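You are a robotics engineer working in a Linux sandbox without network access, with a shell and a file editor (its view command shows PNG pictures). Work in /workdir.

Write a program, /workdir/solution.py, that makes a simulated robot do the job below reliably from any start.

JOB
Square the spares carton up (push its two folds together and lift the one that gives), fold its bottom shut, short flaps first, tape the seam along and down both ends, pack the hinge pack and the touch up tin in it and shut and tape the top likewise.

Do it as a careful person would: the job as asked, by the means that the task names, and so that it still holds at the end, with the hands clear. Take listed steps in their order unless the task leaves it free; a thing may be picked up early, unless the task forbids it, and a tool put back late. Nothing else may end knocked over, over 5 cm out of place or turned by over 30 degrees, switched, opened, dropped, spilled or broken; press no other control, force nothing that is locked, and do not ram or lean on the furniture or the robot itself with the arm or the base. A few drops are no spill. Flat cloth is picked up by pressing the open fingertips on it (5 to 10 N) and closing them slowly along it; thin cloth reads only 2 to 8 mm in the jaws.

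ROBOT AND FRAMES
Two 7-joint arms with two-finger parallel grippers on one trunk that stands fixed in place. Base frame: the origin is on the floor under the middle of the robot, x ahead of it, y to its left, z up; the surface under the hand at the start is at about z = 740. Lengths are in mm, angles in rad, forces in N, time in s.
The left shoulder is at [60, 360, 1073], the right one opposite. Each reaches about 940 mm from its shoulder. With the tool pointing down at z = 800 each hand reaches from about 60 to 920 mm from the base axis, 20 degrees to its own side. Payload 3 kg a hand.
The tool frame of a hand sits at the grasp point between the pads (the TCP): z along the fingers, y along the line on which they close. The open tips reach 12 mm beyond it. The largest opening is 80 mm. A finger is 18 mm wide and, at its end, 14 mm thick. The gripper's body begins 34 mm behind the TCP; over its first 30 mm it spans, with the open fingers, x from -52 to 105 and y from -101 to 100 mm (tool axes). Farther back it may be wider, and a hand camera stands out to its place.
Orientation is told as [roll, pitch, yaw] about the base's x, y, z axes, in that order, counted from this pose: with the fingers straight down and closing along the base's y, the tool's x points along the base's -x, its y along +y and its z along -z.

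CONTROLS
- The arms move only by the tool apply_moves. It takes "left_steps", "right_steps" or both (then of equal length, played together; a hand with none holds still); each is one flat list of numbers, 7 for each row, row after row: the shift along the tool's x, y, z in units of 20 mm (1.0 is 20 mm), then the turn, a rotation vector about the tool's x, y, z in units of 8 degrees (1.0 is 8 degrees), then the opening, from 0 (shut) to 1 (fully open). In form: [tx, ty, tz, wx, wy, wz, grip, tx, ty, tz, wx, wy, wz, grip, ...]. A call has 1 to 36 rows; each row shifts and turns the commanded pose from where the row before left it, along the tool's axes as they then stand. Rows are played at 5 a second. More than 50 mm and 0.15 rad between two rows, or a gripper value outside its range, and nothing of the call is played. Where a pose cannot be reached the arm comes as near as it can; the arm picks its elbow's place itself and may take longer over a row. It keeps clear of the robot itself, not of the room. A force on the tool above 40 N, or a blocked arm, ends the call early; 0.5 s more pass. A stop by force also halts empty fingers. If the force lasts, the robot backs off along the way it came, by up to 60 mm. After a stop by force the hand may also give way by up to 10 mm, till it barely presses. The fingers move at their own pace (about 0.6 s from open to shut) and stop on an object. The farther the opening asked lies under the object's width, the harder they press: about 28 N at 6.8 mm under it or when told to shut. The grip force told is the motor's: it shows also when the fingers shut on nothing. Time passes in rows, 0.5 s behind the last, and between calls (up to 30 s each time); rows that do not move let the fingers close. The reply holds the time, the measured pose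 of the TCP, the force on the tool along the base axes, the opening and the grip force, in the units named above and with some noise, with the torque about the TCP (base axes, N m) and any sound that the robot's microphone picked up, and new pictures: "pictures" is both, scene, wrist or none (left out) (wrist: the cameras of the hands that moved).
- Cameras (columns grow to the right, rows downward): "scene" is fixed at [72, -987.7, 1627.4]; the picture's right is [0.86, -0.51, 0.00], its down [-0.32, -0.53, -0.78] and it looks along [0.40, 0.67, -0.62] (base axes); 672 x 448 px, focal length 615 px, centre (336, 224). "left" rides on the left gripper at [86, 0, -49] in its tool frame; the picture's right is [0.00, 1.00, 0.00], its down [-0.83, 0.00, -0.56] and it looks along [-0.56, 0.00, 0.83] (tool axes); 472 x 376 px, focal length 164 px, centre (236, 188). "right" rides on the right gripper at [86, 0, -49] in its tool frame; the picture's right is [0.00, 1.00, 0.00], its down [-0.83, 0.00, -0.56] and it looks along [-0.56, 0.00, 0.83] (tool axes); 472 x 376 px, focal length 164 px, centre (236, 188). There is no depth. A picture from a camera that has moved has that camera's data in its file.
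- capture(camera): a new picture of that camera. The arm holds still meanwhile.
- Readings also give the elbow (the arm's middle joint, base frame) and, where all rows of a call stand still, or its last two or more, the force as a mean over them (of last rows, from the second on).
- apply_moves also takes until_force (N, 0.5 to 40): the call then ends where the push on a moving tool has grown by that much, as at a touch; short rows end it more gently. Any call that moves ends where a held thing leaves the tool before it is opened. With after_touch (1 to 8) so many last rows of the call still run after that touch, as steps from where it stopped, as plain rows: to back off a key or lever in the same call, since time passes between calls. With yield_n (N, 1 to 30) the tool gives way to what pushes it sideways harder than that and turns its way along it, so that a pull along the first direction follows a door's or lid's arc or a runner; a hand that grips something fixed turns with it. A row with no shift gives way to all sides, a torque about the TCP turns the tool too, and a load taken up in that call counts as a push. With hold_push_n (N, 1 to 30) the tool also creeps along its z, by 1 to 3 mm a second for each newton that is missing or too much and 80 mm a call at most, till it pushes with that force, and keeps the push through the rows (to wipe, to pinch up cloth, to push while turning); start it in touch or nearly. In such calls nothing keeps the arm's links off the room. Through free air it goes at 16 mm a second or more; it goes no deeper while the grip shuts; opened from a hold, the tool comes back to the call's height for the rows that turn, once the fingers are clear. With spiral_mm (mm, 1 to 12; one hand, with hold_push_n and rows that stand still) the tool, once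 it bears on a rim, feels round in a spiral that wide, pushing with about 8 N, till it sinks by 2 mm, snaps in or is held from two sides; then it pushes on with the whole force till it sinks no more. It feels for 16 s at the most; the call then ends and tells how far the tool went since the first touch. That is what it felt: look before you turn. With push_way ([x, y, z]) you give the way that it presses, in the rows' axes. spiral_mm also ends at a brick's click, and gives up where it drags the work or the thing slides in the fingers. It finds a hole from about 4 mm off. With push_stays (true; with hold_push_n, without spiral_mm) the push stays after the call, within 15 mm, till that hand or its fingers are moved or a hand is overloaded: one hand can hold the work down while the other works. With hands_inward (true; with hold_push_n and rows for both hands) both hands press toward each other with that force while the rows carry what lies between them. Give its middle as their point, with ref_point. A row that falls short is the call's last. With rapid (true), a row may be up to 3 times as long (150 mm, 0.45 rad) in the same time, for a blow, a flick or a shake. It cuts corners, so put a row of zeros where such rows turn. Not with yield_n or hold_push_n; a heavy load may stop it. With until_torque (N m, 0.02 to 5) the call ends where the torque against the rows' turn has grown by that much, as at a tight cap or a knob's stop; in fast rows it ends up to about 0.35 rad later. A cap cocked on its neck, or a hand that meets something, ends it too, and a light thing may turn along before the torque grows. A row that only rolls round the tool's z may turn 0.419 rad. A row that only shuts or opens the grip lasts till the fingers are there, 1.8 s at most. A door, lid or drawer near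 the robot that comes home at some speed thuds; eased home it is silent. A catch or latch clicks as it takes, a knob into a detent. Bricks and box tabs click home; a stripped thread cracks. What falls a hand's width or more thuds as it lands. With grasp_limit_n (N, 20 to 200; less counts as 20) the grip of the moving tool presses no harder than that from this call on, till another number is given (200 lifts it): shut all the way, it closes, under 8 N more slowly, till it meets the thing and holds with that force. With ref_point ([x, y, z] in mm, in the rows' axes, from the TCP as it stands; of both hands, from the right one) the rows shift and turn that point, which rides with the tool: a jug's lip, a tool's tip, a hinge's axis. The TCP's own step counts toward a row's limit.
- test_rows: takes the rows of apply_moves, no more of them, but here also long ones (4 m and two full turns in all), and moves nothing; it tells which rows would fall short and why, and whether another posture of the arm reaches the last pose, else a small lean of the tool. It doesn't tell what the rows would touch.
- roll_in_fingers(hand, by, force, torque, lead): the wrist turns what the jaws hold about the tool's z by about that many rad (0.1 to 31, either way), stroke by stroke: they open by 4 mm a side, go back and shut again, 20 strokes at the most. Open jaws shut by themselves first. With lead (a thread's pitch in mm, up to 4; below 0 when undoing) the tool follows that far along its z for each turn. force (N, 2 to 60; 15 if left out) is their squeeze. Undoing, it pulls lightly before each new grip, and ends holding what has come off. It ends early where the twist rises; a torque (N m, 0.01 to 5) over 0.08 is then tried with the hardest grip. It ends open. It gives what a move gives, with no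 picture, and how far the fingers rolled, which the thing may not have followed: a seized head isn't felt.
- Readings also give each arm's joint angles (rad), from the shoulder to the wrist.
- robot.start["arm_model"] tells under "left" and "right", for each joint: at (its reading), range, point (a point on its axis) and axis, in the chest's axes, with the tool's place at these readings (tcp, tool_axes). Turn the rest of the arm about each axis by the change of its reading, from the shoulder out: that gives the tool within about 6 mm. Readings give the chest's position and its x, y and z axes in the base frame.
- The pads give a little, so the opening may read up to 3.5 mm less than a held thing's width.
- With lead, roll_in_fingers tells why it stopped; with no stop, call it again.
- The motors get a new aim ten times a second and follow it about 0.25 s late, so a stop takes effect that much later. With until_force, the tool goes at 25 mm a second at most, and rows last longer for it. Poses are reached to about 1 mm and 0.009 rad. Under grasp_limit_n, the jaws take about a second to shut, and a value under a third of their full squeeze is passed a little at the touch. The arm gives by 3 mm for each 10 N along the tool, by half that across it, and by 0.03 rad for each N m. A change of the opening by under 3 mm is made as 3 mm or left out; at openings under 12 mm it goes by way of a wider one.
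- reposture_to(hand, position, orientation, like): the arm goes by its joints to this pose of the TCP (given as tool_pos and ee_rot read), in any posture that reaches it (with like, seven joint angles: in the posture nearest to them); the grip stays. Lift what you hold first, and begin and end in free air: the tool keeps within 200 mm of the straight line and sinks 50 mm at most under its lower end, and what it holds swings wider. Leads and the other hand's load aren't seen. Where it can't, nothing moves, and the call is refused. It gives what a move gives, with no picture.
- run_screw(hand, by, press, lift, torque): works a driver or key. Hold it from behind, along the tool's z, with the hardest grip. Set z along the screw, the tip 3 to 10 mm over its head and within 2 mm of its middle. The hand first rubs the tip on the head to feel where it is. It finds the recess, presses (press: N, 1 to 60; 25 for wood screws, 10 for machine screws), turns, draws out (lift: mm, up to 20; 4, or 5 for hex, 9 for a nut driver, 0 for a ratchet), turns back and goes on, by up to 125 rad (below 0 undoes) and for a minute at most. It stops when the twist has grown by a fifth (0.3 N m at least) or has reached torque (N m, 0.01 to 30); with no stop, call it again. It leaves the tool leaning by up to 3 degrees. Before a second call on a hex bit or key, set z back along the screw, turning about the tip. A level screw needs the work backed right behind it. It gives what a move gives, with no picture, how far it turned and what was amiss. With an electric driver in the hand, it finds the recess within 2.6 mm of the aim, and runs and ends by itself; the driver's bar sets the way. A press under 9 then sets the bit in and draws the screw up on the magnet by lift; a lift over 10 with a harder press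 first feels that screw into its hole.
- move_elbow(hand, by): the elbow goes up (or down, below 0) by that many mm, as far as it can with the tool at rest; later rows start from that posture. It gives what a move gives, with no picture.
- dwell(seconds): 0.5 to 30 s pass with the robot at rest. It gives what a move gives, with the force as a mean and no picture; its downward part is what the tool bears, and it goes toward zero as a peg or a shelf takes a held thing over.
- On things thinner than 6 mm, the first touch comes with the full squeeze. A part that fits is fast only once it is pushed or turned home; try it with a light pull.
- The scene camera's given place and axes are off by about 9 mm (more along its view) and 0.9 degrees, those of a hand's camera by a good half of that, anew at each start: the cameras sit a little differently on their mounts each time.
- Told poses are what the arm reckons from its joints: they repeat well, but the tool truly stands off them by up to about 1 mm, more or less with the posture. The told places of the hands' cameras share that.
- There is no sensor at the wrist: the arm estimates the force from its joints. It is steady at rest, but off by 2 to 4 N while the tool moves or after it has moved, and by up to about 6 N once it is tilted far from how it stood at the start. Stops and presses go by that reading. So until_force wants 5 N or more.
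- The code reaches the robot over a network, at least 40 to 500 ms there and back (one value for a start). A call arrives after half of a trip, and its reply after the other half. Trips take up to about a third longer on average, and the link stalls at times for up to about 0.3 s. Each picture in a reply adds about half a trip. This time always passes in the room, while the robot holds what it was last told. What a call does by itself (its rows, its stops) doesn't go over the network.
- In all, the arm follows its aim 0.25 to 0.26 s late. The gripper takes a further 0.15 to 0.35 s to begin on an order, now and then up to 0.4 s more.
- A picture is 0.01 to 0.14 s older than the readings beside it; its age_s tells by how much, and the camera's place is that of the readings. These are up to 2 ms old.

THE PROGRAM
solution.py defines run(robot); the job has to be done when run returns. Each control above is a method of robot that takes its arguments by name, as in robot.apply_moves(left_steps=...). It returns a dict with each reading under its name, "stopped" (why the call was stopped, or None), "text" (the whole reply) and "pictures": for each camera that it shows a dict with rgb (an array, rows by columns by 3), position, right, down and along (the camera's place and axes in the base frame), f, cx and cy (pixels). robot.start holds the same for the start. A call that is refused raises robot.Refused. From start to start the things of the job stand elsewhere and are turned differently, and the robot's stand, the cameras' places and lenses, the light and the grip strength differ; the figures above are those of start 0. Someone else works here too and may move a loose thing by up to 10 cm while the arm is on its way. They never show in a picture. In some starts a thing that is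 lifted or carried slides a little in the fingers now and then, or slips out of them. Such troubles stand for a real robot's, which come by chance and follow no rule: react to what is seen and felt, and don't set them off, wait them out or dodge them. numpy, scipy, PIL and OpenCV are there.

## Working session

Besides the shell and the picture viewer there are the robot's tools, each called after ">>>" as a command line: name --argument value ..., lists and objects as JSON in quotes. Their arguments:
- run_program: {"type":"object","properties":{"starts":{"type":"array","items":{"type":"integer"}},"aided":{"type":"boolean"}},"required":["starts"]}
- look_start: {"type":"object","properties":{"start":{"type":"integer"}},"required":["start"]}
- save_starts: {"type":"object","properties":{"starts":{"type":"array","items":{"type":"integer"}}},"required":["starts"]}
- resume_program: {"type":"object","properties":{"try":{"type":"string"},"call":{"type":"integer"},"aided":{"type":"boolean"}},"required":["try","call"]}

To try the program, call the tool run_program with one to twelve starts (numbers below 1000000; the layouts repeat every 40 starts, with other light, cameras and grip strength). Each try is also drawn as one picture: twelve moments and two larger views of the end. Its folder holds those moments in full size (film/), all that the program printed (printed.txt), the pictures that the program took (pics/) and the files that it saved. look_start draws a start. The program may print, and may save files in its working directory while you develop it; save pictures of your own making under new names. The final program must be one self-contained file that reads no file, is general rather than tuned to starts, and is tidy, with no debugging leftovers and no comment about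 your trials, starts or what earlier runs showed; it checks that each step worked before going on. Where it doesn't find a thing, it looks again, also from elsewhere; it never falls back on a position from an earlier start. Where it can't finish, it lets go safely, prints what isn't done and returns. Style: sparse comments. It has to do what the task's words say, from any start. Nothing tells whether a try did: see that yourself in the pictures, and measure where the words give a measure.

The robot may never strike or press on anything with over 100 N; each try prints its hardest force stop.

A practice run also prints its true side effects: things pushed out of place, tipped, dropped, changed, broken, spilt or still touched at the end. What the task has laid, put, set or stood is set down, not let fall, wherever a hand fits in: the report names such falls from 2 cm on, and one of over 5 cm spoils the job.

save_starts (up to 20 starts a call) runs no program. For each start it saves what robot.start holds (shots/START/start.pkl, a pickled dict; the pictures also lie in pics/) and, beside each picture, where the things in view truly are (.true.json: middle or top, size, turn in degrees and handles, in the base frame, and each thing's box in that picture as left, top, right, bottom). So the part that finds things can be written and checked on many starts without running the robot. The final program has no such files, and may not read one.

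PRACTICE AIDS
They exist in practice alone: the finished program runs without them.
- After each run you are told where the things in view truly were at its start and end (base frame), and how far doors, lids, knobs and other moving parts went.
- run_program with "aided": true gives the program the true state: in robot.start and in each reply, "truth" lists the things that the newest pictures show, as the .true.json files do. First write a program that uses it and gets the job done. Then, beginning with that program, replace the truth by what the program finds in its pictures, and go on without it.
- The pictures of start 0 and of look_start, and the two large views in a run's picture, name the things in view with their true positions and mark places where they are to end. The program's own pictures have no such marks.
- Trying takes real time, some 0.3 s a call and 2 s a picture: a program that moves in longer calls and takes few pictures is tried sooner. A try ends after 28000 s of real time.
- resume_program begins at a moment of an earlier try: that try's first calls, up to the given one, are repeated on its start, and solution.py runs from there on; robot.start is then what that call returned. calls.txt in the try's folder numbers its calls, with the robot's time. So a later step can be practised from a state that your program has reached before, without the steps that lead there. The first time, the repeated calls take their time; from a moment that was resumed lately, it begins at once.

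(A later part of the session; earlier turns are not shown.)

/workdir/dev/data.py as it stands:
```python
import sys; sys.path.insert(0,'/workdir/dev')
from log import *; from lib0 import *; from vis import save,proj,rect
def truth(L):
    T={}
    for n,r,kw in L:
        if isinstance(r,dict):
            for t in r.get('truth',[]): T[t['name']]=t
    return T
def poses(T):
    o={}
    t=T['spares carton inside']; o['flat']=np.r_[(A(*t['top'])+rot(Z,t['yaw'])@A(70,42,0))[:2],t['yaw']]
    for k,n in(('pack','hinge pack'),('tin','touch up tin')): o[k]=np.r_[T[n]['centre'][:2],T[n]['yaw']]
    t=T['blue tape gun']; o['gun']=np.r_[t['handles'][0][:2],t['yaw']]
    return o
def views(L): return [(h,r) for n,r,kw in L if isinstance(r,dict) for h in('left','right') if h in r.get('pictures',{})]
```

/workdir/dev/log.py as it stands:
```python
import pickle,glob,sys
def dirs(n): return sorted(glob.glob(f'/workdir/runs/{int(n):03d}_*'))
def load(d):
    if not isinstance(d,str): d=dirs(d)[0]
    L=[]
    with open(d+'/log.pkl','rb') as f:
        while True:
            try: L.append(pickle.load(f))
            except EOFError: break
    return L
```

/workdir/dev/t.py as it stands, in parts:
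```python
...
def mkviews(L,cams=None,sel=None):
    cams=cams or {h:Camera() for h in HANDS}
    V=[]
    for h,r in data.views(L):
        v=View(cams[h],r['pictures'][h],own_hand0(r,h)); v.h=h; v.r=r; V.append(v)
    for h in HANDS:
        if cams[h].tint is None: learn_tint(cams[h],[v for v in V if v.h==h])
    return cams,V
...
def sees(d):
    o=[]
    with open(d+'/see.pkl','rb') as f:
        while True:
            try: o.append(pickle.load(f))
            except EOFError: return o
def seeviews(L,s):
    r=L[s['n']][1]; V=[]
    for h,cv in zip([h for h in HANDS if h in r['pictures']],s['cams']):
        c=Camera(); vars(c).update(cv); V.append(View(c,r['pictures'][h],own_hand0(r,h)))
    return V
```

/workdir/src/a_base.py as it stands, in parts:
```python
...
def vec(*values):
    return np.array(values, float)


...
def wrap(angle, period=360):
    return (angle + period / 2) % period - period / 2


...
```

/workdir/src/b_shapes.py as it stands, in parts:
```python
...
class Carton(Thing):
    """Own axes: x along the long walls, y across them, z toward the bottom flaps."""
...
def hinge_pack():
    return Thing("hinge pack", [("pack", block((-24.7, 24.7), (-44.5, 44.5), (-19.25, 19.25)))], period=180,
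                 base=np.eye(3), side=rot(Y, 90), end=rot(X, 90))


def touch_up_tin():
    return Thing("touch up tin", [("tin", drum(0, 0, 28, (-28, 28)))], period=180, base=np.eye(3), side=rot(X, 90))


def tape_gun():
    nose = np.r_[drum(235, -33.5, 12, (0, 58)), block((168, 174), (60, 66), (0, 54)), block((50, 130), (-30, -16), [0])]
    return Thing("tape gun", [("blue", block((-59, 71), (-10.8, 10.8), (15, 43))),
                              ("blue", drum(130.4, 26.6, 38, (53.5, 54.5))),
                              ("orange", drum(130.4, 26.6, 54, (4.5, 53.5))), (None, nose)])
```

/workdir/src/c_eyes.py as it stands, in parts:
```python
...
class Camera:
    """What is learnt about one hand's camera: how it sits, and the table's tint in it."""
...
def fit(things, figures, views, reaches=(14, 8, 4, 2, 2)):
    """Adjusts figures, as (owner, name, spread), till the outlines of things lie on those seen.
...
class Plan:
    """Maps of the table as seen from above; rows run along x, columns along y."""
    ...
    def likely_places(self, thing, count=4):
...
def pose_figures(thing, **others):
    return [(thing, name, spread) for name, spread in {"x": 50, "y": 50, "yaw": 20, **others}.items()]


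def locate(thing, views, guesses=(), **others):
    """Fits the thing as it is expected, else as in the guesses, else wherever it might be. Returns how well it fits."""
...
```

```bash
cd /workdir; cat -n src/f_job.py | sed -n 270,520p; cat dev/rec.py; cat dev/t.py
```

```text
   270	                    for hand, half_turn in zip(HANDS, (0, 180))}
   271	
   272	        arms.move(**ends((0, 135, 110), (0, 120, 0)))
   273	        arms.move(**ends((0, 99, 0), (0, 99, 8)), step=4)
   274	        arms.move(**ends(*[(share, 99, 8) for share in np.linspace(0, 1, 31)]), step=15)
   275	        arms.move(**ends((1, 99, 0), (1, 111, 0)), step=4)
   276	        arms.move(**ends((1, 111, 30)), step=10)
   277	        arms.move(**ends((1, 111, 110), (0.7, 118, 130), (0.35, 130, 150)))
   278	        carton.x, carton.y, carton.yaw = finish[0], finish[1], 0
   279	
   280	    # -------- taping
   281	
   282	    def gun_raised(self, share, up=0.0, opening=0.0):
   283	        """Turns the gun toward upright on its nose, which would droop in the fingers if lifted flat."""
   284	        turn = rot(Z, wrap(self.gun.yaw) * (1 - share) - 25 * share) @ rot(Y, 25 * share) @ rot(X, 60 * share)
   285	        nose = self.gun.at(*ROLLER[:2], up + 12 * np.hypot(*turn[2, :2]))
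   286	        return nose + turn @ (self.gun_grasp - ROLLER * (1, 1, 0)), turn @ DOWN, opening
   287	
   288	    def take_gun(self):
   289	        arms, gun = self.arms, self.gun
   290	        arms.move(right=[self.resting("right")])
   291	        self.hover("right", gun, lambda: (gun.at(90, 0, 45), pointing_down(wrap(gun.yaw))))
   292	        self.gun_grasp = vec(60, 0, 28)
   293	        arms.move(right=[self.gun_raised(0, 50, 0.6)], step=25)
   294	        if not arms.move(right=[self.gun_raised(0, 0, 0.6)], step=5, until_force=12):
   295	            raise Trouble("something is in the way of the tape gun")
   296	        arms.grip("right", 0, grasp_limit_n=200, pictures="wrist")
   297	        self.check_held("right", gun, 22)
   298	        self.gun_grasp = rot(Z, -gun.yaw) @ (arms.pose("right")[0] - gun.at()) * (1, 0, 1)
   299	        self.gun_width = arms.width("right")
   300	        arms.move(right=[self.gun_raised(share) for share in np.linspace(0.07, 1, 14)])
   301	        self.check_held("right", gun, 22)
   302	        arms.shift(right=170 * Z, step=20)
   303	        self.check_held("right", gun, 22)
   304	
   305	    def put_gun_back(self):
   306	        arms = self.arms
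   307	        arms.move(right=[self.gun_raised(1, 170), self.gun_raised(1, 25)], step=30)
   308	        arms.move(right=[self.gun_raised(share, 1) for share in np.linspace(1, 0, 15) ** 1.5], step=10)
   309	        arms.grip("right", 0.6)
   310	        arms.shift(right=130 * Z, step=25)
   311	
   312	    def tape(self, end):
   313	        """Runs the tape up the far end, along the seam and down the near end, while the left hand holds the flaps."""
   314	        arms, carton = self.arms, self.carton
   315	        self.take_gun()
   316	        top, yaw = self.rim()[0] + 5.75 * Z, wrap(carton.yaw, 180)
   317	
   318	        def roller(point, pitch, outward=0 * Z, press=0.0):
   319	            """A load on the roller pries the fingers apart and turns the gun in them; the wrist makes up for that."""
   320	            gun = rot(Y, pitch) @ rot(X, 90)
   321	            arm = gun @ (ROLLER - self.gun_grasp)
   322	            pried = np.interp(arms.width("right") - self.gun_width, (0.1, 0.3, 4, 10), (0, 1.8, 12, 23))
   323	            pried *= np.sign(np.cross(arm, outward)[1])
   324	            return placed(top, yaw, (point - outward * press - arm, rot(Y, -pried) @ gun @ DOWN, 0))
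   325	
   326	        def lay(points, pitch, outward, press, more):
   327	            """Presses harder wherever no tape is heard to come off the roll."""
   328	            missed = 0
   329	            for point in points:
   330	                arms.heard.clear()
   331	                for harder in press + more * np.arange(6):
   332	                    arms.move(right=[roller(point, pitch, outward, harder)], step=5)
   333	                    if "rip" in arms.heard:
   334	                        break
   335	                else:
   336	                    missed += 1
   337	            print("laid", missed)
   338	
   339	        def on_flaps(up, opening=1.0):
   340	            return placed(top, yaw, tip_at(vec(-75, 0, up), rot(Z, 90) @ inward(30), opening, TRAILING_EDGE))
   341	
   342	        def on_side(up, ahead=-20, aside=55):
   343	            return placed(top, yaw, tip_at(vec(ahead, aside, up), inward(35), 1, TRAILING_EDGE))
   344	
   345	        arms.move(left=[on_flaps(80)])
   346	        arms.move(left=[on_flaps(-3)], step=6)
   347	        arms.move(left=[on_flaps(-7, 0.6)], step=2)
   348	        arms.move(right=[roller(vec(120, -200, 90), 60), roller(vec(135, 0, 40), 100), roller(vec(128, 0, -46), 100)], pictures="wrist")
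   349	        lay([vec(115, 0, up) for up in (-46, -29, -8)], 100, X, 9, 3)
   350	        arms.move(right=[roller(vec(115, 0, -8), 100)], step=5, turn=3)
   351	        arms.move(right=[roller(vec(119, 0, 8), 100), roller(vec(110, 0, 19), 92), roller(vec(90, 0, 19), 86)], step=8)
   352	        lay([vec(ahead, 0, 14) for ahead in (90, 75, 58, 42, 25)], 86, Z, 4, 1.2)
   353	        arms.move(left=[on_flaps(60, 0.6)], step=10)
   354	        arms.move(left=[on_side(90, -130, 160), on_side(40)])
   355	        arms.move(left=[on_side(-7)], step=6)
   356	        lay([vec(ahead, 0, 14) for ahead in (8, -8, -25, -42, -58, -75, -91)], 84, Z, 4, 1.2)
   357	        arms.move(right=[roller(vec(-95, 0, 19), 80), roller(vec(-120, 0, 17), 50), roller(vec(-121, 0, -4), 20)], step=12)
   358	        lay([vec(-115, 0, up) for up in (-4, -24, -42)], 20, -X, 3, 1.5)
   359	        for pitch in (30, *range(48, 65, 3)):
   360	            arms.move(right=[roller(vec(-115, 0, -53), pitch, -X, 2)], step=6)
   361	            if "snap" in arms.heard:
   362	                break
   363	        arms.move(right=[roller(vec(-145, 0, -55), 47), roller(vec(-145, 0, 60), 47)], step=15)
   364	        arms.move(left=[on_side(60)], step=10)
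   365	        arms.move(right=[roller(vec(-40, -300, 60), 47)], pictures="wrist")
   366	        self.put_gun_back()
   367	        vars(carton).update({end + "_short": 90, end + "_long": 90, "long_skew": 0})
   368	        self.taped.append(end)
   369	
   370	    def lay_on_end(self):
   371	        """Holds the carton between the hands by its long walls and rolls it away from the robot."""
   372	        arms, carton = self.arms, self.carton
   373	        askew = wrap(carton.yaw, 180)
   374	        start = carton.middle() + rot(Z, askew) @ vec(-40, 0, 27)
   375	        finish = self.site.bench + vec(35, 0, 144)
   376	
   377	        def sides(*stages):
   378	            return {hand: [placed(start + (finish - start) * roll / 90 + up * Z, askew * (1 - roll / 90),
   379	                                  tip_at(side * out * Y, rot(Y, roll) @ rot(Z, 90 - 90 * side) @ inward(90), 0.8, (0, 0, 12)))
   380	                           for roll, out, up in stages] for hand, side in zip(HANDS, (1, -1))}
   381	
   382	        arms.opposed(start, askew, [(vec(0, 135, 80), inward(30), 0.8)])
   383	        arms.move(**sides((0, 100, 0), (0, 80, 0)))
   384	        arms.move(**sides((0, 68, 0)), step=3)
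   385	        arms.move(**sides(*[(roll, 68, 10 + 144 * (sin(roll) + cos(roll) - 1)) for roll in range(0, 91, 5)]), step=12)
   386	        arms.move(**sides((90, 68, 0), (90, 80, 0)), step=3)
   387	        arms.move(**sides((90, 130, 20)))
   388	        arms.opposed(finish, 0, [(vec(0, 180, 120), inward(30), 0.8)])
   389	        carton.rest, carton.yaw = "end", 0
   390	        carton.x, carton.y, _ = finish - 27 * X
   391	
   392	    def stand_on_bottom(self):
   393	        self.tip_up(self.carton.at(-98, 0, 205.25), 207)
   394	        self.carton.rest = "bottom"
   395	
   396	    def long_flap_push(self, angle, radius, tilt, edge, side):
   397	        point = vec(0, 71.75, 4) + rot(X, angle) @ vec(0, 2 * side, radius)
   398	        return tip_at(point, inward(tilt), 0.8, edge)
   399	
   400	    def spread_long_flaps(self):
   401	        origin, yaw = self.rim()[0], wrap(self.carton.yaw, 180)
   402	        self.arms.opposed(origin, yaw, [tip_at(vec(0, out, up), inward(20), 0.8, TRAILING_EDGE)
   403	                                        for out, up in ((100, 115), (58, 104), (58, 49))], step=20)
   404	        self.arms.opposed(origin, yaw, [self.long_flap_push(-angle, 50, 20, TRAILING_EDGE, -1) for angle in range(10, 71, 10)], step=5)
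   405	        self.arms.opposed(origin, yaw, [tip_at(vec(0, 100, 95), inward(10), 0.8, TRAILING_EDGE)], step=8)
   406	        self.carton.top_long = -33
   407	
   408	    def put_in(self, thing, along, yaw):
   409	        arms, carton = self.arms, self.carton
   410	        below = self.pick(thing)
   411	        askew = wrap(carton.yaw, 180)
   412	        place = carton.at() + along * rot(Z, askew) @ X
   413	        arms.shift(left=170 * Z, step=25)
   414	        arms.move(left=[(place + up * Z, pointing_down(askew + yaw), 0) for up in (185 + below, 125)], step=25)
   415	        arms.shift(left=-45 * Z, step=6)
   416	        arms.shift(left=-8 * Z, step=2)
   417	        arms.grip("left", 0.85)
   418	        arms.shift(left=130 * Z, step=15)
   419	        self.waiting.remove(thing)
   420	
   421	    def raise_long_flaps(self):
   422	        origin, yaw = self.rim()[0], wrap(self.carton.yaw, 180)
   423	
   424	        def finger(out, up, tilt):
   425	            return tip_at(vec(0, out, up), inward(tilt), 0.8, LEADING_EDGE)
   426	
   427	        self.arms.opposed(origin, yaw, [finger(135, 105, 5), finger(135, 54, 5)], step=20)
   428	        self.arms.opposed(origin, yaw, [finger(90, 54, 10), finger(70, 52, 15), finger(66, 52, 20)], step=6)
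   429	        self.arms.opposed(origin, yaw, [finger(95, 54, 20), finger(110, 100, 10)], step=10)
   430	        self.carton.top_long = -6
   431	
   432	    def turn_seam_across(self):
   433	        """Pinches the far short flap and swings the packed carton a quarter turn about its middle."""
   434	        arms, carton = self.arms, self.carton
   435	        start, askew = self.rim()[0], wrap(carton.yaw, 180)
   436	        finish = vec(*self.site.bench[:2], start[2])
   437	
   438	        def flap(share, up, opening):
   439	            return placed(start + (finish - start) * share, askew + (90 - askew) * share, (vec(101.75, 0, up), inward(0), opening))
   440	
   441	        arms.move(left=[flap(0, 130, 0.6)], right=[self.resting("right")])
   442	        arms.move(left=[flap(0, 54, 0.6)], step=20)
   443	        arms.grip("left", 0, grasp_limit_n=GENTLE)
   444	        arms.move(left=[flap(share, 57, 0) for share in np.linspace(0, 1, 31)], step=15)
   445	        arms.move(left=[flap(1, 54, 0)])
   446	        arms.grip("left", 0.5)
   447	        arms.shift(left=70 * Z)
   448	        carton.x, carton.y, carton.yaw = finish[0], finish[1], carton.yaw - askew + 90
   449	
   450	    def open_end(self):
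   451	        return "top" if self.taped else "bottom"
   452	
   453	    def look(self):
   454	        carton = self.carton
   455	        figures = {"corner": 10} if carton.corner > 5 and not self.taped else {}
   456	        upper = {"top": "bottom", "bottom": "top"}.get(carton.rest)
   457	        if upper and upper not in self.taped:
   458	            figures.update({upper + "_short": 10, upper + "_long": 20, "long_skew": 10})
   459	        self.see_carton(**figures)
   460	
   461	    def next_step(self):
   462	        """The step that the state last seen calls for."""
   463	        carton, end = self.carton, self.open_end()
   464	        for thing in self.waiting[::-1]:
   465	            if carton.corner < 50 and self.site.in_the_way(thing):
   466	                return self.set_aside, thing
   467	        if carton.corner < 50:
   468	            ready = abs(wrap(carton.yaw + 90)) < 4 and np.linalg.norm(carton.at() - self.site.squaring) < 14
   469	            return (self.square if ready else self.slide_flat),
   470	        if carton.rest == "side":
   471	            return self.stand_on_top_flaps,
   472	        if end == "top" and carton.rest != "bottom":
   473	            return (self.lay_on_end if carton.rest == "top" else self.stand_on_bottom),
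   474	        short, long = getattr(carton, end + "_short"), getattr(carton, end + "_long")
   475	        if end == "top" and self.waiting:
   476	            if long > -20:
   477	                return self.spread_long_flaps,
   478	            return (self.put_in, self.pack, -42, -179.5) if self.pack in self.waiting else (self.put_in, self.tin, 42, 0)
   479	        if long < -16:
   480	            return self.raise_long_flaps,
   481	        across = abs(wrap(carton.yaw, 180)) > 45
   482	        if long < 20 and not across:
   483	            return self.turn_seam_across,
   484	        if long < 20:
   485	            return (self.fold_short_flaps if short < 25 else self.fold_long_flaps), end
   486	        if across and end not in self.creased:
   487	            return self.crease_long_flaps, end
   488	        if across:
   489	            return self.turn_seam_ahead,
   490	        return self.tape, end
   491	
   492	    def let_go(self):
   493	        arms = self.arms
   494	        arms.move(**{hand: [(*arms.aim[hand][:2], max(0.9, arms.aim[hand][2]))] for hand in HANDS})
   495	        arms.shift(step=15, **{hand: Z * np.clip(1040 - arms.aim[hand][0][2], 0, 160) for hand in HANDS})
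   496	
   497	    def do(self):
   498	        self.waiting, self.taped, self.creased = [self.pack, self.tin], [], []
   499	        self.survey()
   500	        tries = collections.Counter()
   501	        while "top" not in self.taped:
   502	            step, *what = self.next_step()
   503	            tries[step, *what] += 1
   504	            if tries[step, *what] > (8 if step == self.slide_flat else 3):
   505	                raise Trouble(f"{step.__name__} does not work")
   506	            try:
   507	                step(*what)
   508	            except Trouble as trouble:
   509	                print(f"{step.__name__}: {trouble}")
   510	                if "limit" in str(trouble) or "reach" in str(trouble):
   511	                    raise
   512	                self.let_go()
   513	            self.look()
   514	
   515	
   516	def run(robot):
   517	    Job(robot).do()

class _Rec:
    """Development only: logs replies, and replays them up to the moment of a resume."""
    def __init__(s,robot,src):
        import pickle,zlib
        s._r=robot; s.Refused=robot.Refused; s._q=[]; s.start=robot.start; s._f=open('log.pkl','wb')
        if robot.start['clock']>0 and src!='/log.pkl':
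            L=[]
            with open(src,'rb') as f:
                while True:
                    try: L.append(pickle.load(f))
                    except EOFError: break
            k=min((abs(e[1].get('clock',-9)-robot.start['clock']),i) for i,e in enumerate(L) if isinstance(e[1],dict))
            print('REPLAY',k,len(L))
            s.start=L[0][1]; s._q=L[1:k[1]+1]
        pickle.dump(('start',s.start,{}),s._f)
    def __getattr__(s,name):
        import pickle
        def f(**kw):
            if s._q:
                n,r,kw0=s._q.pop(0)
                assert n==name,(n,name)
                kw=kw0
                if not s._q: print('REPLAY DONE')
            else:
                try: r=getattr(s._r,name)(**kw)
                except s.Refused as e: r=str(e)
            pickle.dump((name,r,kw),s._f); s._f.flush()
            if isinstance(r,str): raise s.Refused(r)
            return r
        return f
_run=run
def run(robot):
    import sys,traceback
    out=sys.stdout; sys.stdout=open('out.txt','w',buffering=1)
    try: _run(_Rec(robot,_SRC))
    except Exception: traceback.print_exc(file=sys.stdout); print('CRASH',file=out)
    finally: sys.stdout=out
import sys,glob,time; sys.path.insert(0,'/workdir/dev')
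from data import dirs,load,truth,poses,save
import data
for f in sorted(glob.glob('/workdir/src/*.py')): exec(compile(open(f).read(),f,'exec'))
np.set_printoptions(precision=2,suppress=True,linewidth=200)
def own_hand0(r,h):
    p=vec(*r[h+'_tool_pos']); R=Rotation.from_euler('xyz',r[h+'_ee_rot']).as_matrix()@DOWN; w=r[h+'_gripper_width']/2
    P=[np.r_[block((-13,13),(s*(w-6),s*(w+19)),(16,)),block((-15,15),(s*(w+8),s*(w+55)),(-34,))] for s in(1,-1)]+[block((-30,26),(-101,101),(-31,-80))]
    return [q@R.T+p for q in P]
def mkviews(L,cams=None,sel=None):
    cams=cams or {h:Camera() for h in HANDS}
    V=[]
    for h,r in data.views(L):
        v=View(cams[h],r['pictures'][h],own_hand0(r,h)); v.h=h; v.r=r; V.append(v)
    for h in HANDS:
        if cams[h].tint is None: learn_tint(cams[h],[v for v in V if v.h==h])
    return cams,V
def draw(v,things,sc=2,crop=None,col=None):
    im=v.rgb.astype(np.uint8) if col is None else np.repeat((v.colours[col]*255).astype(np.uint8)[...,None],3,2)
    im=(im*(.6+.4*v.clear[...,None])).astype(np.uint8)
    im=cv2.resize(im,None,fx=sc,fy=sc,interpolation=cv2.INTER_CUBIC); allp=[]
    for t in things:
        S=t.solids(); P=v.project(np.concatenate([c for _,c in S])); i,j,s,n,c=v.outline(S); allp.append(P)
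        for p in P[i]*(1-s)+P[j]*s: cv2.circle(im,tuple(np.round(((p+.5)*sc-.5)*16).astype(int).tolist()),12,(255,0,255),-1,cv2.LINE_AA,4)
    if crop:
        P=np.concatenate(allp); c=((P.min(0)+P.max(0))/2*sc); im=cv2.getRectSubPix(im,crop,(float(round(c[0]))+.5,float(round(c[1]))+.5))
    return im[::-1,::-1].copy()
import pickle
def sees(d):
    o=[]
    with open(d+'/see.pkl','rb') as f:
        while True:
            try: o.append(pickle.load(f))
            except EOFError: return o
def seeviews(L,s):
    r=L[s['n']][1]; V=[]
    for h,cv in zip([h for h in HANDS if h in r['pictures']],s['cams']):
        c=Camera(); vars(c).update(cv); V.append(View(c,r['pictures'][h],own_hand0(r,h)))
    return V
```

```bash
cd /workdir; cat dev/data.py; cat dev/p.sh; cat dev/ed.py; nproc; ls runs | tail -30; cat > dev/chk1.py <<'EOF'
exec(open('/workdir/dev/t.py').read())
from multiprocessing import Pool
def one(d):
    L=load(d); cams,V=mkviews(L); T=truth(L)
    t0=time.process_time()
    mounts=[(c,n,s) for c in cams.values() for n,s in Camera.SPREAD.items()]
    carton=Carton(); vars(carton).update(next(Plan(V).likely_places(carton)))
    q=fit([carton],pose_figures(carton)+mounts,V)[0]
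    o=f'{d[-7:]} n{len(V)} flat q{q:.2f}'
    for th,nm in((hinge_pack(),'hinge pack'),(touch_up_tin(),'touch up tin'),(tape_gun(),'blue tape gun')):
        q=locate(th,V); t=T[nm]; p=t['handles'][0] if 'handles' in t else t['centre']
        o+=f' | {nm[-4:]} q{q:.2f} {th.x-p[0]:.1f} {th.y-p[1]:.1f} {wrap(th.yaw-t["yaw"],90):.1f}'
    return o+f' t{time.process_time()-t0:.0f}'
cv2.setNumThreads(1)
with Pool(4) as p:
    for o in p.imap(one,sorted(glob.glob('/workdir/runs/039_*'))): print(o)
EOF
time python3 dev/chk1.py
```

```text
import sys; sys.path.insert(0,'/workdir/dev')
from log import *; from lib0 import *; from vis import save,proj,rect
def truth(L):
    T={}
    for n,r,kw in L:
        if isinstance(r,dict):
            for t in r.get('truth',[]): T[t['name']]=t
    return T
def poses(T):
    o={}
    t=T['spares carton inside']; o['flat']=np.r_[(A(*t['top'])+rot(Z,t['yaw'])@A(70,42,0))[:2],t['yaw']]
    for k,n in(('pack','hinge pack'),('tin','touch up tin')): o[k]=np.r_[T[n]['centre'][:2],T[n]['yaw']]
    t=T['blue tape gun']; o['gun']=np.r_[t['handles'][0][:2],t['yaw']]
    return o
def views(L): return [(h,r) for n,r,kw in L if isinstance(r,dict) for h in('left','right') if h in r.get('pictures',{})]
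# usage: p.sh run_dir_prefix [from regex] [lines]
f=$(ls -d /workdir/runs/$1*|head -1)/out.txt
sed -n "/${2:-^#1 }/,\$p" $f | grep -vE '^(  File|    [^ ]|    +[~^]|Traceback)' | sed -E 's/ [a-z]{3}=-?[12]\b//g; s/ lw=(89|90|91|2)\b//; s/spares carton //; s/ .bf=90//g; s/ t[0-9]+ / /; s/-0\b/0/g; s/ \(the readings are from.*//; s/, approached as far as the arm can//' | cut -c1-230 | head -${3:-400}
def ed(path,*pairs):
    path='/workdir/src/'+path; s=open(path).read()
    for a,b in zip(pairs[::2],pairs[1::2]):
        assert s.count(a)==1,(s.count(a),a)
        s=s.replace(a,b)
    open(path,'w').write(s)
def between(path,a,b,new):
    path='/workdir/src/'+path; s=open(path).read(); i=s.index(a); j=s.index(b,i+1) if b else len(s)
    open(path,'w').write(s[:i]+new+s[j:])
2
036_start36
037_start36
038_start36
039_start35
039_start40
039_start43
039_start47
039_start56
039_start58
039_start61
039_start71
039_start72
039_start73
039_start74
039_start78
040_start36
040_start40
040_start58
041_start40
041_start61
042_start40
043_start40
044_start40
045_start40
046_start58
046_start61
046_start76
047_start58
047_start61
047_start76
start35 n12 flat q0.89 | pack q0.69 -0.1 -0.7 -0.1 |  tin q0.88 -0.1 -0.0 32.3 |  gun q0.79 -0.8 0.9 -0.6 t3
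start40 n12 flat q0.81 | pack q0.75 1.4 -3.2 1.2 |  tin q0.80 2.1 -1.4 -0.0 |  gun q0.74 3.4 -0.6 -0.1 t3
start43 n12 flat q0.74 | pack q0.67 -3.2 0.1 0.0 |  tin q0.61 -4.5 2.2 44.6 |  gun q0.78 1.3 -0.5 0.4 t3
start47 n12 flat q0.97 | pack q0.84 0.5 -0.0 -0.7 |  tin q0.87 -0.1 0.1 4.3 |  gun q0.80 1.3 -0.7 0.3 t3
start56 n12 flat q0.72 | pack q0.78 2.2 1.5 -0.6 |  tin q0.71 1.2 0.0 -18.3 |  gun q0.71 3.8 1.8 1.1 t3
start58 n12 flat q0.96 | pack q0.88 -0.3 -0.0 -0.7 |  tin q0.84 -0.3 1.3 -35.4 |  gun q0.88 2.0 1.5 0.7 t3
start61 n12 flat q0.72 | pack q0.81 -0.5 0.4 0.7 |  tin q0.80 1.0 -0.2 27.4 |  gun q0.64 1.2 2.9 -0.1 t3
start71 n12 flat q0.73 | pack q0.67 2.5 4.0 -1.4 |  tin q0.72 3.1 1.9 -17.1 |  gun q0.61 1.6 -1.4 0.4 t3
start72 n12 flat q0.93 | pack q0.90 0.4 -1.0 -0.2 |  tin q0.84 0.2 -0.6 32.1 |  gun q0.87 -1.4 0.7 -0.7 t3
start73 n12 flat q0.94 | pack q0.91 -1.0 0.8 0.2 |  tin q0.89 -0.6 0.5 20.5 |  gun q0.84 0.8 -0.5 -0.2 t3
start74 n12 flat q0.69 | pack q0.71 1.4 -0.2 -0.6 |  tin q0.73 -0.5 0.2 16.1 |  gun q0.73 3.1 1.8 -0.4 t3
start78 n12 flat q0.95 | pack q0.88 -0.6 0.1 -0.3 |  tin q0.86 -0.7 -1.1 -40.2 |  gun q0.81 -1.7 -0.3 -0.3 t3
real	0m20.049s
user	0m37.591s
sys	0m0.964s
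```

```bash
cd /workdir; for s in 58 61; do grep laid runs/047_start$s/out.txt | tr '\n' ' '; echo; done; grep SEE runs/047_start61/out.txt | cut -c1-170; sh dev/p.sh 047_start61 'take_gun' 48 | cut -c1-170
```

```text
laid 0 laid 0 laid 0 laid 0 laid 0 laid 1 laid 0 laid 0 
laid 0 laid 0 laid 0 laid 0 laid 0 laid 0 laid 0 laid 0 
   SEE hinge pack q0.88 [547.8 226.   51.4] {} err [-0.2 -0.   0.4]
   SEE touch up tin q0.86 [560.6  56.6   1.1] {} err [ 0.6 -0.4 -2.9]
   SEE tape gun q0.76 [ 553.7 -327.8   10.9] {} err [1.7 0.2 0.9]
   SEE touch up tin q0.87 [560.4  56.9  -1.7] {} err [ 0.4 -0.1 -5.7]
   SEE touch up tin q0.77 [535.8 375.   -4.6] {} err [-0.2 -0.  -3.6]
   SEE spares carton q0.98 [735.5  72.4 259.8] {} 
   SEE hinge pack q0.90 [548.7 225.9  51.6] {} err [ 0.7 -0.1  0.6]
   SEE hinge pack q0.86 [769.2 376.1  45. ] {} err [0.2 0.1 0. ]
   SEE spares carton q0.97 [735.6  72.4 259.8] {} err [ 0.1  0.4 -0.2]
   SEE spares carton q0.98 [639.7  70.  259.8] {} err [ 0.2  0.5 -0.2]
   SEE spares carton q0.97 [635.7  69.7 269.7] {} err [ 0.2 -0.3 -0.3]
   SEE spares carton q0.93 [636.2  98.1 269.7] {'corner': 76} err [-0.3  0.1  nan]
   SEE spares carton q0.88 [595.5  22.  270. ] {'corner': 75, 'bottom_short': 0, 'bottom_long': 0, 'long_skew': -1} err [-0.  -0.5 -0. ]
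   SEE spares carton q0.83 [595.7  21.4 270. ] {'corner': 89, 'bottom_short': 47, 'bottom_long': 0, 'long_skew': -1} err [ 0.2 -1.1  0. ]
   SEE spares carton q0.94 [597.4  22.1 272.6] {'corner': 87, 'bottom_short': 86, 'bottom_long': 36, 'long_skew': 0} err [ 0.4 -0.9 -0.4]
   SEE spares carton q0.94 [597.9  22.2 272.7] {'corner': 87, 'bottom_short': 82, 'bottom_long': 44, 'long_skew': 1} err [-0.1 -0.8 -0.3]
   SEE spares carton q0.89 [594.6  27.3  -0. ] {'corner': 90, 'bottom_short': 82, 'bottom_long': 41, 'long_skew': -1} err [-0.4  0.3 -0. ]
   SEE tape gun q0.70 [ 552.5 -328.1   10.5] {} err [ 0.5 -0.1  0.5]
   SEE spares carton q0.85 [595.   27.    0.2] {} err [ 0.  -0.5  0.2]
   SEE spares carton q0.85 [605.1  19.7   0.7] {} err [ 0.1 -0.3 -0.3]
   SEE spares carton q0.87 [593.   20.2  -0.1] {'top_short': 1, 'top_long': 0, 'long_skew': -2} err [-0.5 -0.3  0.9]
   SEE spares carton q0.88 [592.1  20.1   0.1] {'top_short': 0, 'top_long': -32, 'long_skew': 0} err [-0.4  0.1  0.1]
   SEE hinge pack q0.90 [769.5 376.1  44.8] {} err [ 0.5  0.1 -0.2]
   SEE spares carton q0.89 [591.7  20.    0.1] {'top_short': 0, 'top_long': -32, 'long_skew': 0} err [-0.3 -0.   0.1]
   SEE touch up tin q0.70 [535.7 374.7  -1.4] {} err [-0.3 -0.3 -0.4]
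   SEE spares carton q0.88 [591.8  19.8   0.1] {'top_short': 1, 'top_long': -32, 'long_skew': 0} err [-0.7 -0.2  0.1]
   SEE spares carton q0.90 [591.6  20.5   0.2] {'top_short': 0, 'top_long': -3, 'long_skew': -2} err [-0.9  0.5  0.2]
   SEE spares carton q0.91 [594.   20.2  89.4] {'top_short': 1, 'top_long': -4, 'long_skew': 0} err [-0.   0.2  0.4]
   SEE spares carton q0.91 [594.6  20.1  89.2] {'top_short': 45, 'top_long': -4, 'long_skew': 0} err [-0.4 -0.4  0.2]
   SEE spares carton q0.96 [596.6  21.1  91.5] {'top_short': 90, 'top_long': 34, 'long_skew': -1} err [ 0.1 -0.4  nan]
   SEE spares carton q0.96 [596.6  21.1  92.2] {'top_short': 92, 'top_long': 41, 'long_skew': -1} err [ 0.1 -0.4  nan]
   SEE spares carton q0.92 [595.   13.3   0.1] {'top_short': 92, 'top_long': 39, 'long_skew': 1} err [0.  0.3 0.1]
   SEE tape gun q0.69 [ 555.  -326.2   10.5] {} err [-0.   0.8  0.5]
   SEE spares carton q0.94 [597.1  10.7   1.1] {} err [-0.4 -0.3  0.1]
#85 take_gun:867 R[560 -277 1062] F[-2 -1 0] bbf=41 fbf=41 lbf=86 rbf=86 
#86 hover:649 R[642 -310 917] F[0 -1 2] bbf=41 fbf=41 lbf=86 rbf=86 
   SEE tape gun q0.70 [ 552.5 -328.1   10.5] {} err [ 0.5 0.1  0.5]
#87 take_gun:870 R[612 -315 819] F[-2 -1 1] bbf=41 fbf=41 lbf=86 rbf=86 
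#88 take_gun:871 R[612 -315 769] F[0 0 0] bbf=41 fbf=41 lbf=86 rbf=86 
#89 take_gun:873 R[612 -315 769] F[-4 1 9] w22.0 bbf=41 fbf=41 lbf=86 rbf=86 in[61 0 0] p0 d0 
#90 take_gun:877 R[660 -265 865] F[-2 1 -3] w22.0 bbf=41 fbf=41 lbf=86 rbf=86 in[61 0 -1] p0 d0 
#91 take_gun:879 R[659 -266 1035] F[-2 0 -6] w22.0 bbf=41 fbf=41 lbf=86 rbf=86 in[61 0 0] p0 d0 
#92 tape:922 L[521 26 1002] F[1 1 -1] bbf=41 fbf=41 lbf=86 rbf=86 in[61 0 0] p0 d-1 
#93 tape:923 L[521 26 926] F[2 1 14] bbf=85 fbf=86 lbf=89 rbf=89 in[61 0 1] p0 d-1 
#94 tape:924 L[521 26 924] F[1 0 19] w61.4 in[61 -1 1] p0 d-1 
#95 tape:925 L[521 26 923] F[-1 1 19] w48.5 R[787 28 1029] F[-2 1 -4] w22.0 btf=3 in[61 0 0] p0 d-1 
#96 lay:909 L[521 26 923] F[-1 1 19] w48.5 R[767 27 1030] F[4 2 -2] w22.0 btf=3 in[61 1 0] p0 d-1 heard: rip
#97 lay:909 L[520 26 923] F[-2 1 19] w48.5 R[767 27 1047] F[3 1 -5] w22.1 btf=3 in[60 1 0] p0 d0 heard: rip
#98 lay:909 L[520 26 923] F[-2 1 19] R[767 27 1067] F[3 0 -5] w22.1 btf=3 in[60 1 0] p0 d0 heard: rip
laid 0
#99 tape:927 L[521 26 923] F[0 0 18] w48.5 R[774 28 1067] F[-3 0 -4] w22.0 btf=3 in[60 0 0] p0 d-1 
#100 tape:928 L[521 26 923] F[1 -1 18] R[707 28 1104] F[-1 2 -3] w22.0 btf=3 in[60 0 0] p0 d-1 
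#101 lay:909 L[521 26 923] F[0 -1 18] R[707 28 1097] F[-1 2 1] w22.0 btf=3 in[60 0 0] p0 d0 heard: rip
#102 lay:909 L[521 26 923] F[1 -1 18] R[692 28 1097] F[-1 3 3] w22.0 btf=3 in[60 0 0] p0 d0 heard: rip
#103 lay:909 L[521 26 923] F[1 -1 18] R[676 28 1097] F[-1 1 3] w22.0 btf=3 in[60 1 0] p0 d0 heard: rip
#104 lay:909 L[521 26 923] F[1 -1 18] R[660 28 1097] F[-1 1 3] w22.0 btf=3 in[60 1 0] p0 d0 heard: rip
#105 lay:909 L[521 26 923] F[1 -1 17] R[643 28 1097] F[-1 2 3] w22.0 btf=3 in[60 1 0] p0 d0 heard: rip
laid 0
#106 tape:930 L[520 26 982] F[0 0 -2] in[60 0 0] p0 d0 
#107 tape:931 L[574 80 962] F[-1 2 -2] in[60 0 0] p0 d0 
#108 tape:932 L[573 80 923] F[-7 1 22] in[60 1 0] p0 d0 
#109 lay:909 L[573 80 923] F[-7 0 21] R[619 28 1098] F[0 1 3] w22.0 in[60 0 0] p0 d0 heard: rip
#110 lay:909 L[573 80 923] F[-7 0 21] R[603 28 1098] F[-2 2 4] w22.0 in[61 0 0] p0 d0 heard: rip
#111 lay:909 L[574 80 923] F[-7 1 21] R[587 27 1098] F[-1 2 5] w22.0 in[61 1 0] p0 d0 heard: rip
#112 lay:909 L[574 80 923] F[-7 0 21] R[570 28 1098] F[-1 0 5] w22.0 in[61 0 0] p0 d0 heard: rip
#113 lay:909 L[574 80 923] F[-7 0 20] R[553 28 1098] F[0 2 5] w22.0 in[60 0 0] p-1 d0 heard: rip
#114 lay:909 L[574 80 923] F[-7 0 21] R[536 28 1098] F[0 2 5] w22.0 in[61 0 0] p0 d-1 heard: rip
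#115 lay:909 L[574 80 923] F[-7 0 21] R[521 28 1098] F[-1 3 6] w22.0 in[61 0 0] p0 d0 heard: rip
laid 0
#116 tape:934 L[574 80 923] F[-6 0 21] R[323 29 995] F[-1 2 -4] w22.0 in[61 0 0] p0 d0 
#117 lay:909 L[574 80 923] F[-5 0 22] R[329 29 996] F[-8 3 -4] w22.0 in[61 0 0] p0 d0 heard: rip
#118 lay:909 L[574 80 923] F[-5 -1 22] R[330 29 975] F[-9 1 -2] w22.0 in[61 0 0] p0 d0 heard: rip
#119 lay:909 L[574 80 923] F[-4 -1 22] R[330 29 958] F[-8 2 -3] w22.0 in[61 0 1] p0 d-1 heard: rip
laid 0
#120 tape:937 L[574 80 923] F[-5 0 22] R[348 29 972] F[-6 1 -4] w22.0 in[61 -1 0] p-1 d0 
#121 tape:937 L[574 80 923] F[-5 -1 22] R[391 28 1007] F[-4 1 -5] w22.1 in[61 -1 0] p-1 d0 heard: snap
#122 tape:940 L[574 80 923] F[-4 0 22] R[357 28 1119] F[-2 1 -4] w22.1 in[60 -1 0] p-1 d0 
#123 tape:941 L[573 80 982] F[-1 0 0] in[60 0 0] p-1 d0 
#124 tape:942 R[461 -272 1118] F[-2 3 -3] w22.1 in[60 0 1] p-1 d0 
#125 put_gun_back:884 R[661 -265 888] F[-2 0 -5] w22.1 in[61 0 0] p-1 d0 
#126 put_gun_back:885 R[614 -316 769] F[-1 0 -4] w22.0 in[60 -1 0] p-1 d0 
#127 put_gun_back:886 R[614 -316 769] F[-1 -1 0] 
```

```bash
cd /workdir; cat > dev/chk2.py <<'EOF'
exec(open('/workdir/dev/t.py').read())
for d in sorted(glob.glob('/workdir/runs/047_*')):
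    L=load(d)
    for s in sees(d):
        a=s['after']
        if a['name']=='spares carton' and abs(wrap(a['yaw'],180))<10 and (30<a['bottom_long']<60 or 30<a['top_long']<60):
            V=seeviews(L,s)
            for v in V:
                c=Carton(); vars(c).update({k:x for k,x in a.items() if k in vars(c)})
                q=locate(c,[v],**s['others'])
                print(d[-7:],s['n'],f'q{q:.2f}',vec(c.x-a['x'],c.y-a['y'],c.yaw-a['yaw']),{k:round(getattr(c,k)) for k in s['others']})
EOF
python3 dev/chk2.py
```

```text
start58 89 q0.92 [-0.06 -0.55  0.2 ] {'corner': 90, 'bottom_short': 88, 'bottom_long': 39, 'long_skew': 1}
start58 89 q0.92 [0.11 0.7  0.03] {'corner': 90, 'bottom_short': 88, 'bottom_long': 40, 'long_skew': -1}
start58 230 q0.91 [-0.43 -0.35  0.01] {'top_short': 95, 'top_long': 38, 'long_skew': 0}
start58 230 q0.95 [ 0.89  0.92 -0.03] {'top_short': 95, 'top_long': 38, 'long_skew': -3}
start61 84 q0.89 [ 0.23 -2.32 -0.14] {'corner': 90, 'bottom_short': 82, 'bottom_long': 39, 'long_skew': 2}
start61 84 q0.92 [ 0.25  0.46 -0.02] {'corner': 90, 'bottom_short': 82, 'bottom_long': 42, 'long_skew': 0}
start61 213 q0.89 [ 0.22 -1.23 -0.03] {'top_short': 92, 'top_long': 37, 'long_skew': 3}
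start61 213 q0.95 [-0.07  0.86 -0.04] {'top_short': 92, 'top_long': 38, 'long_skew': 0}
```

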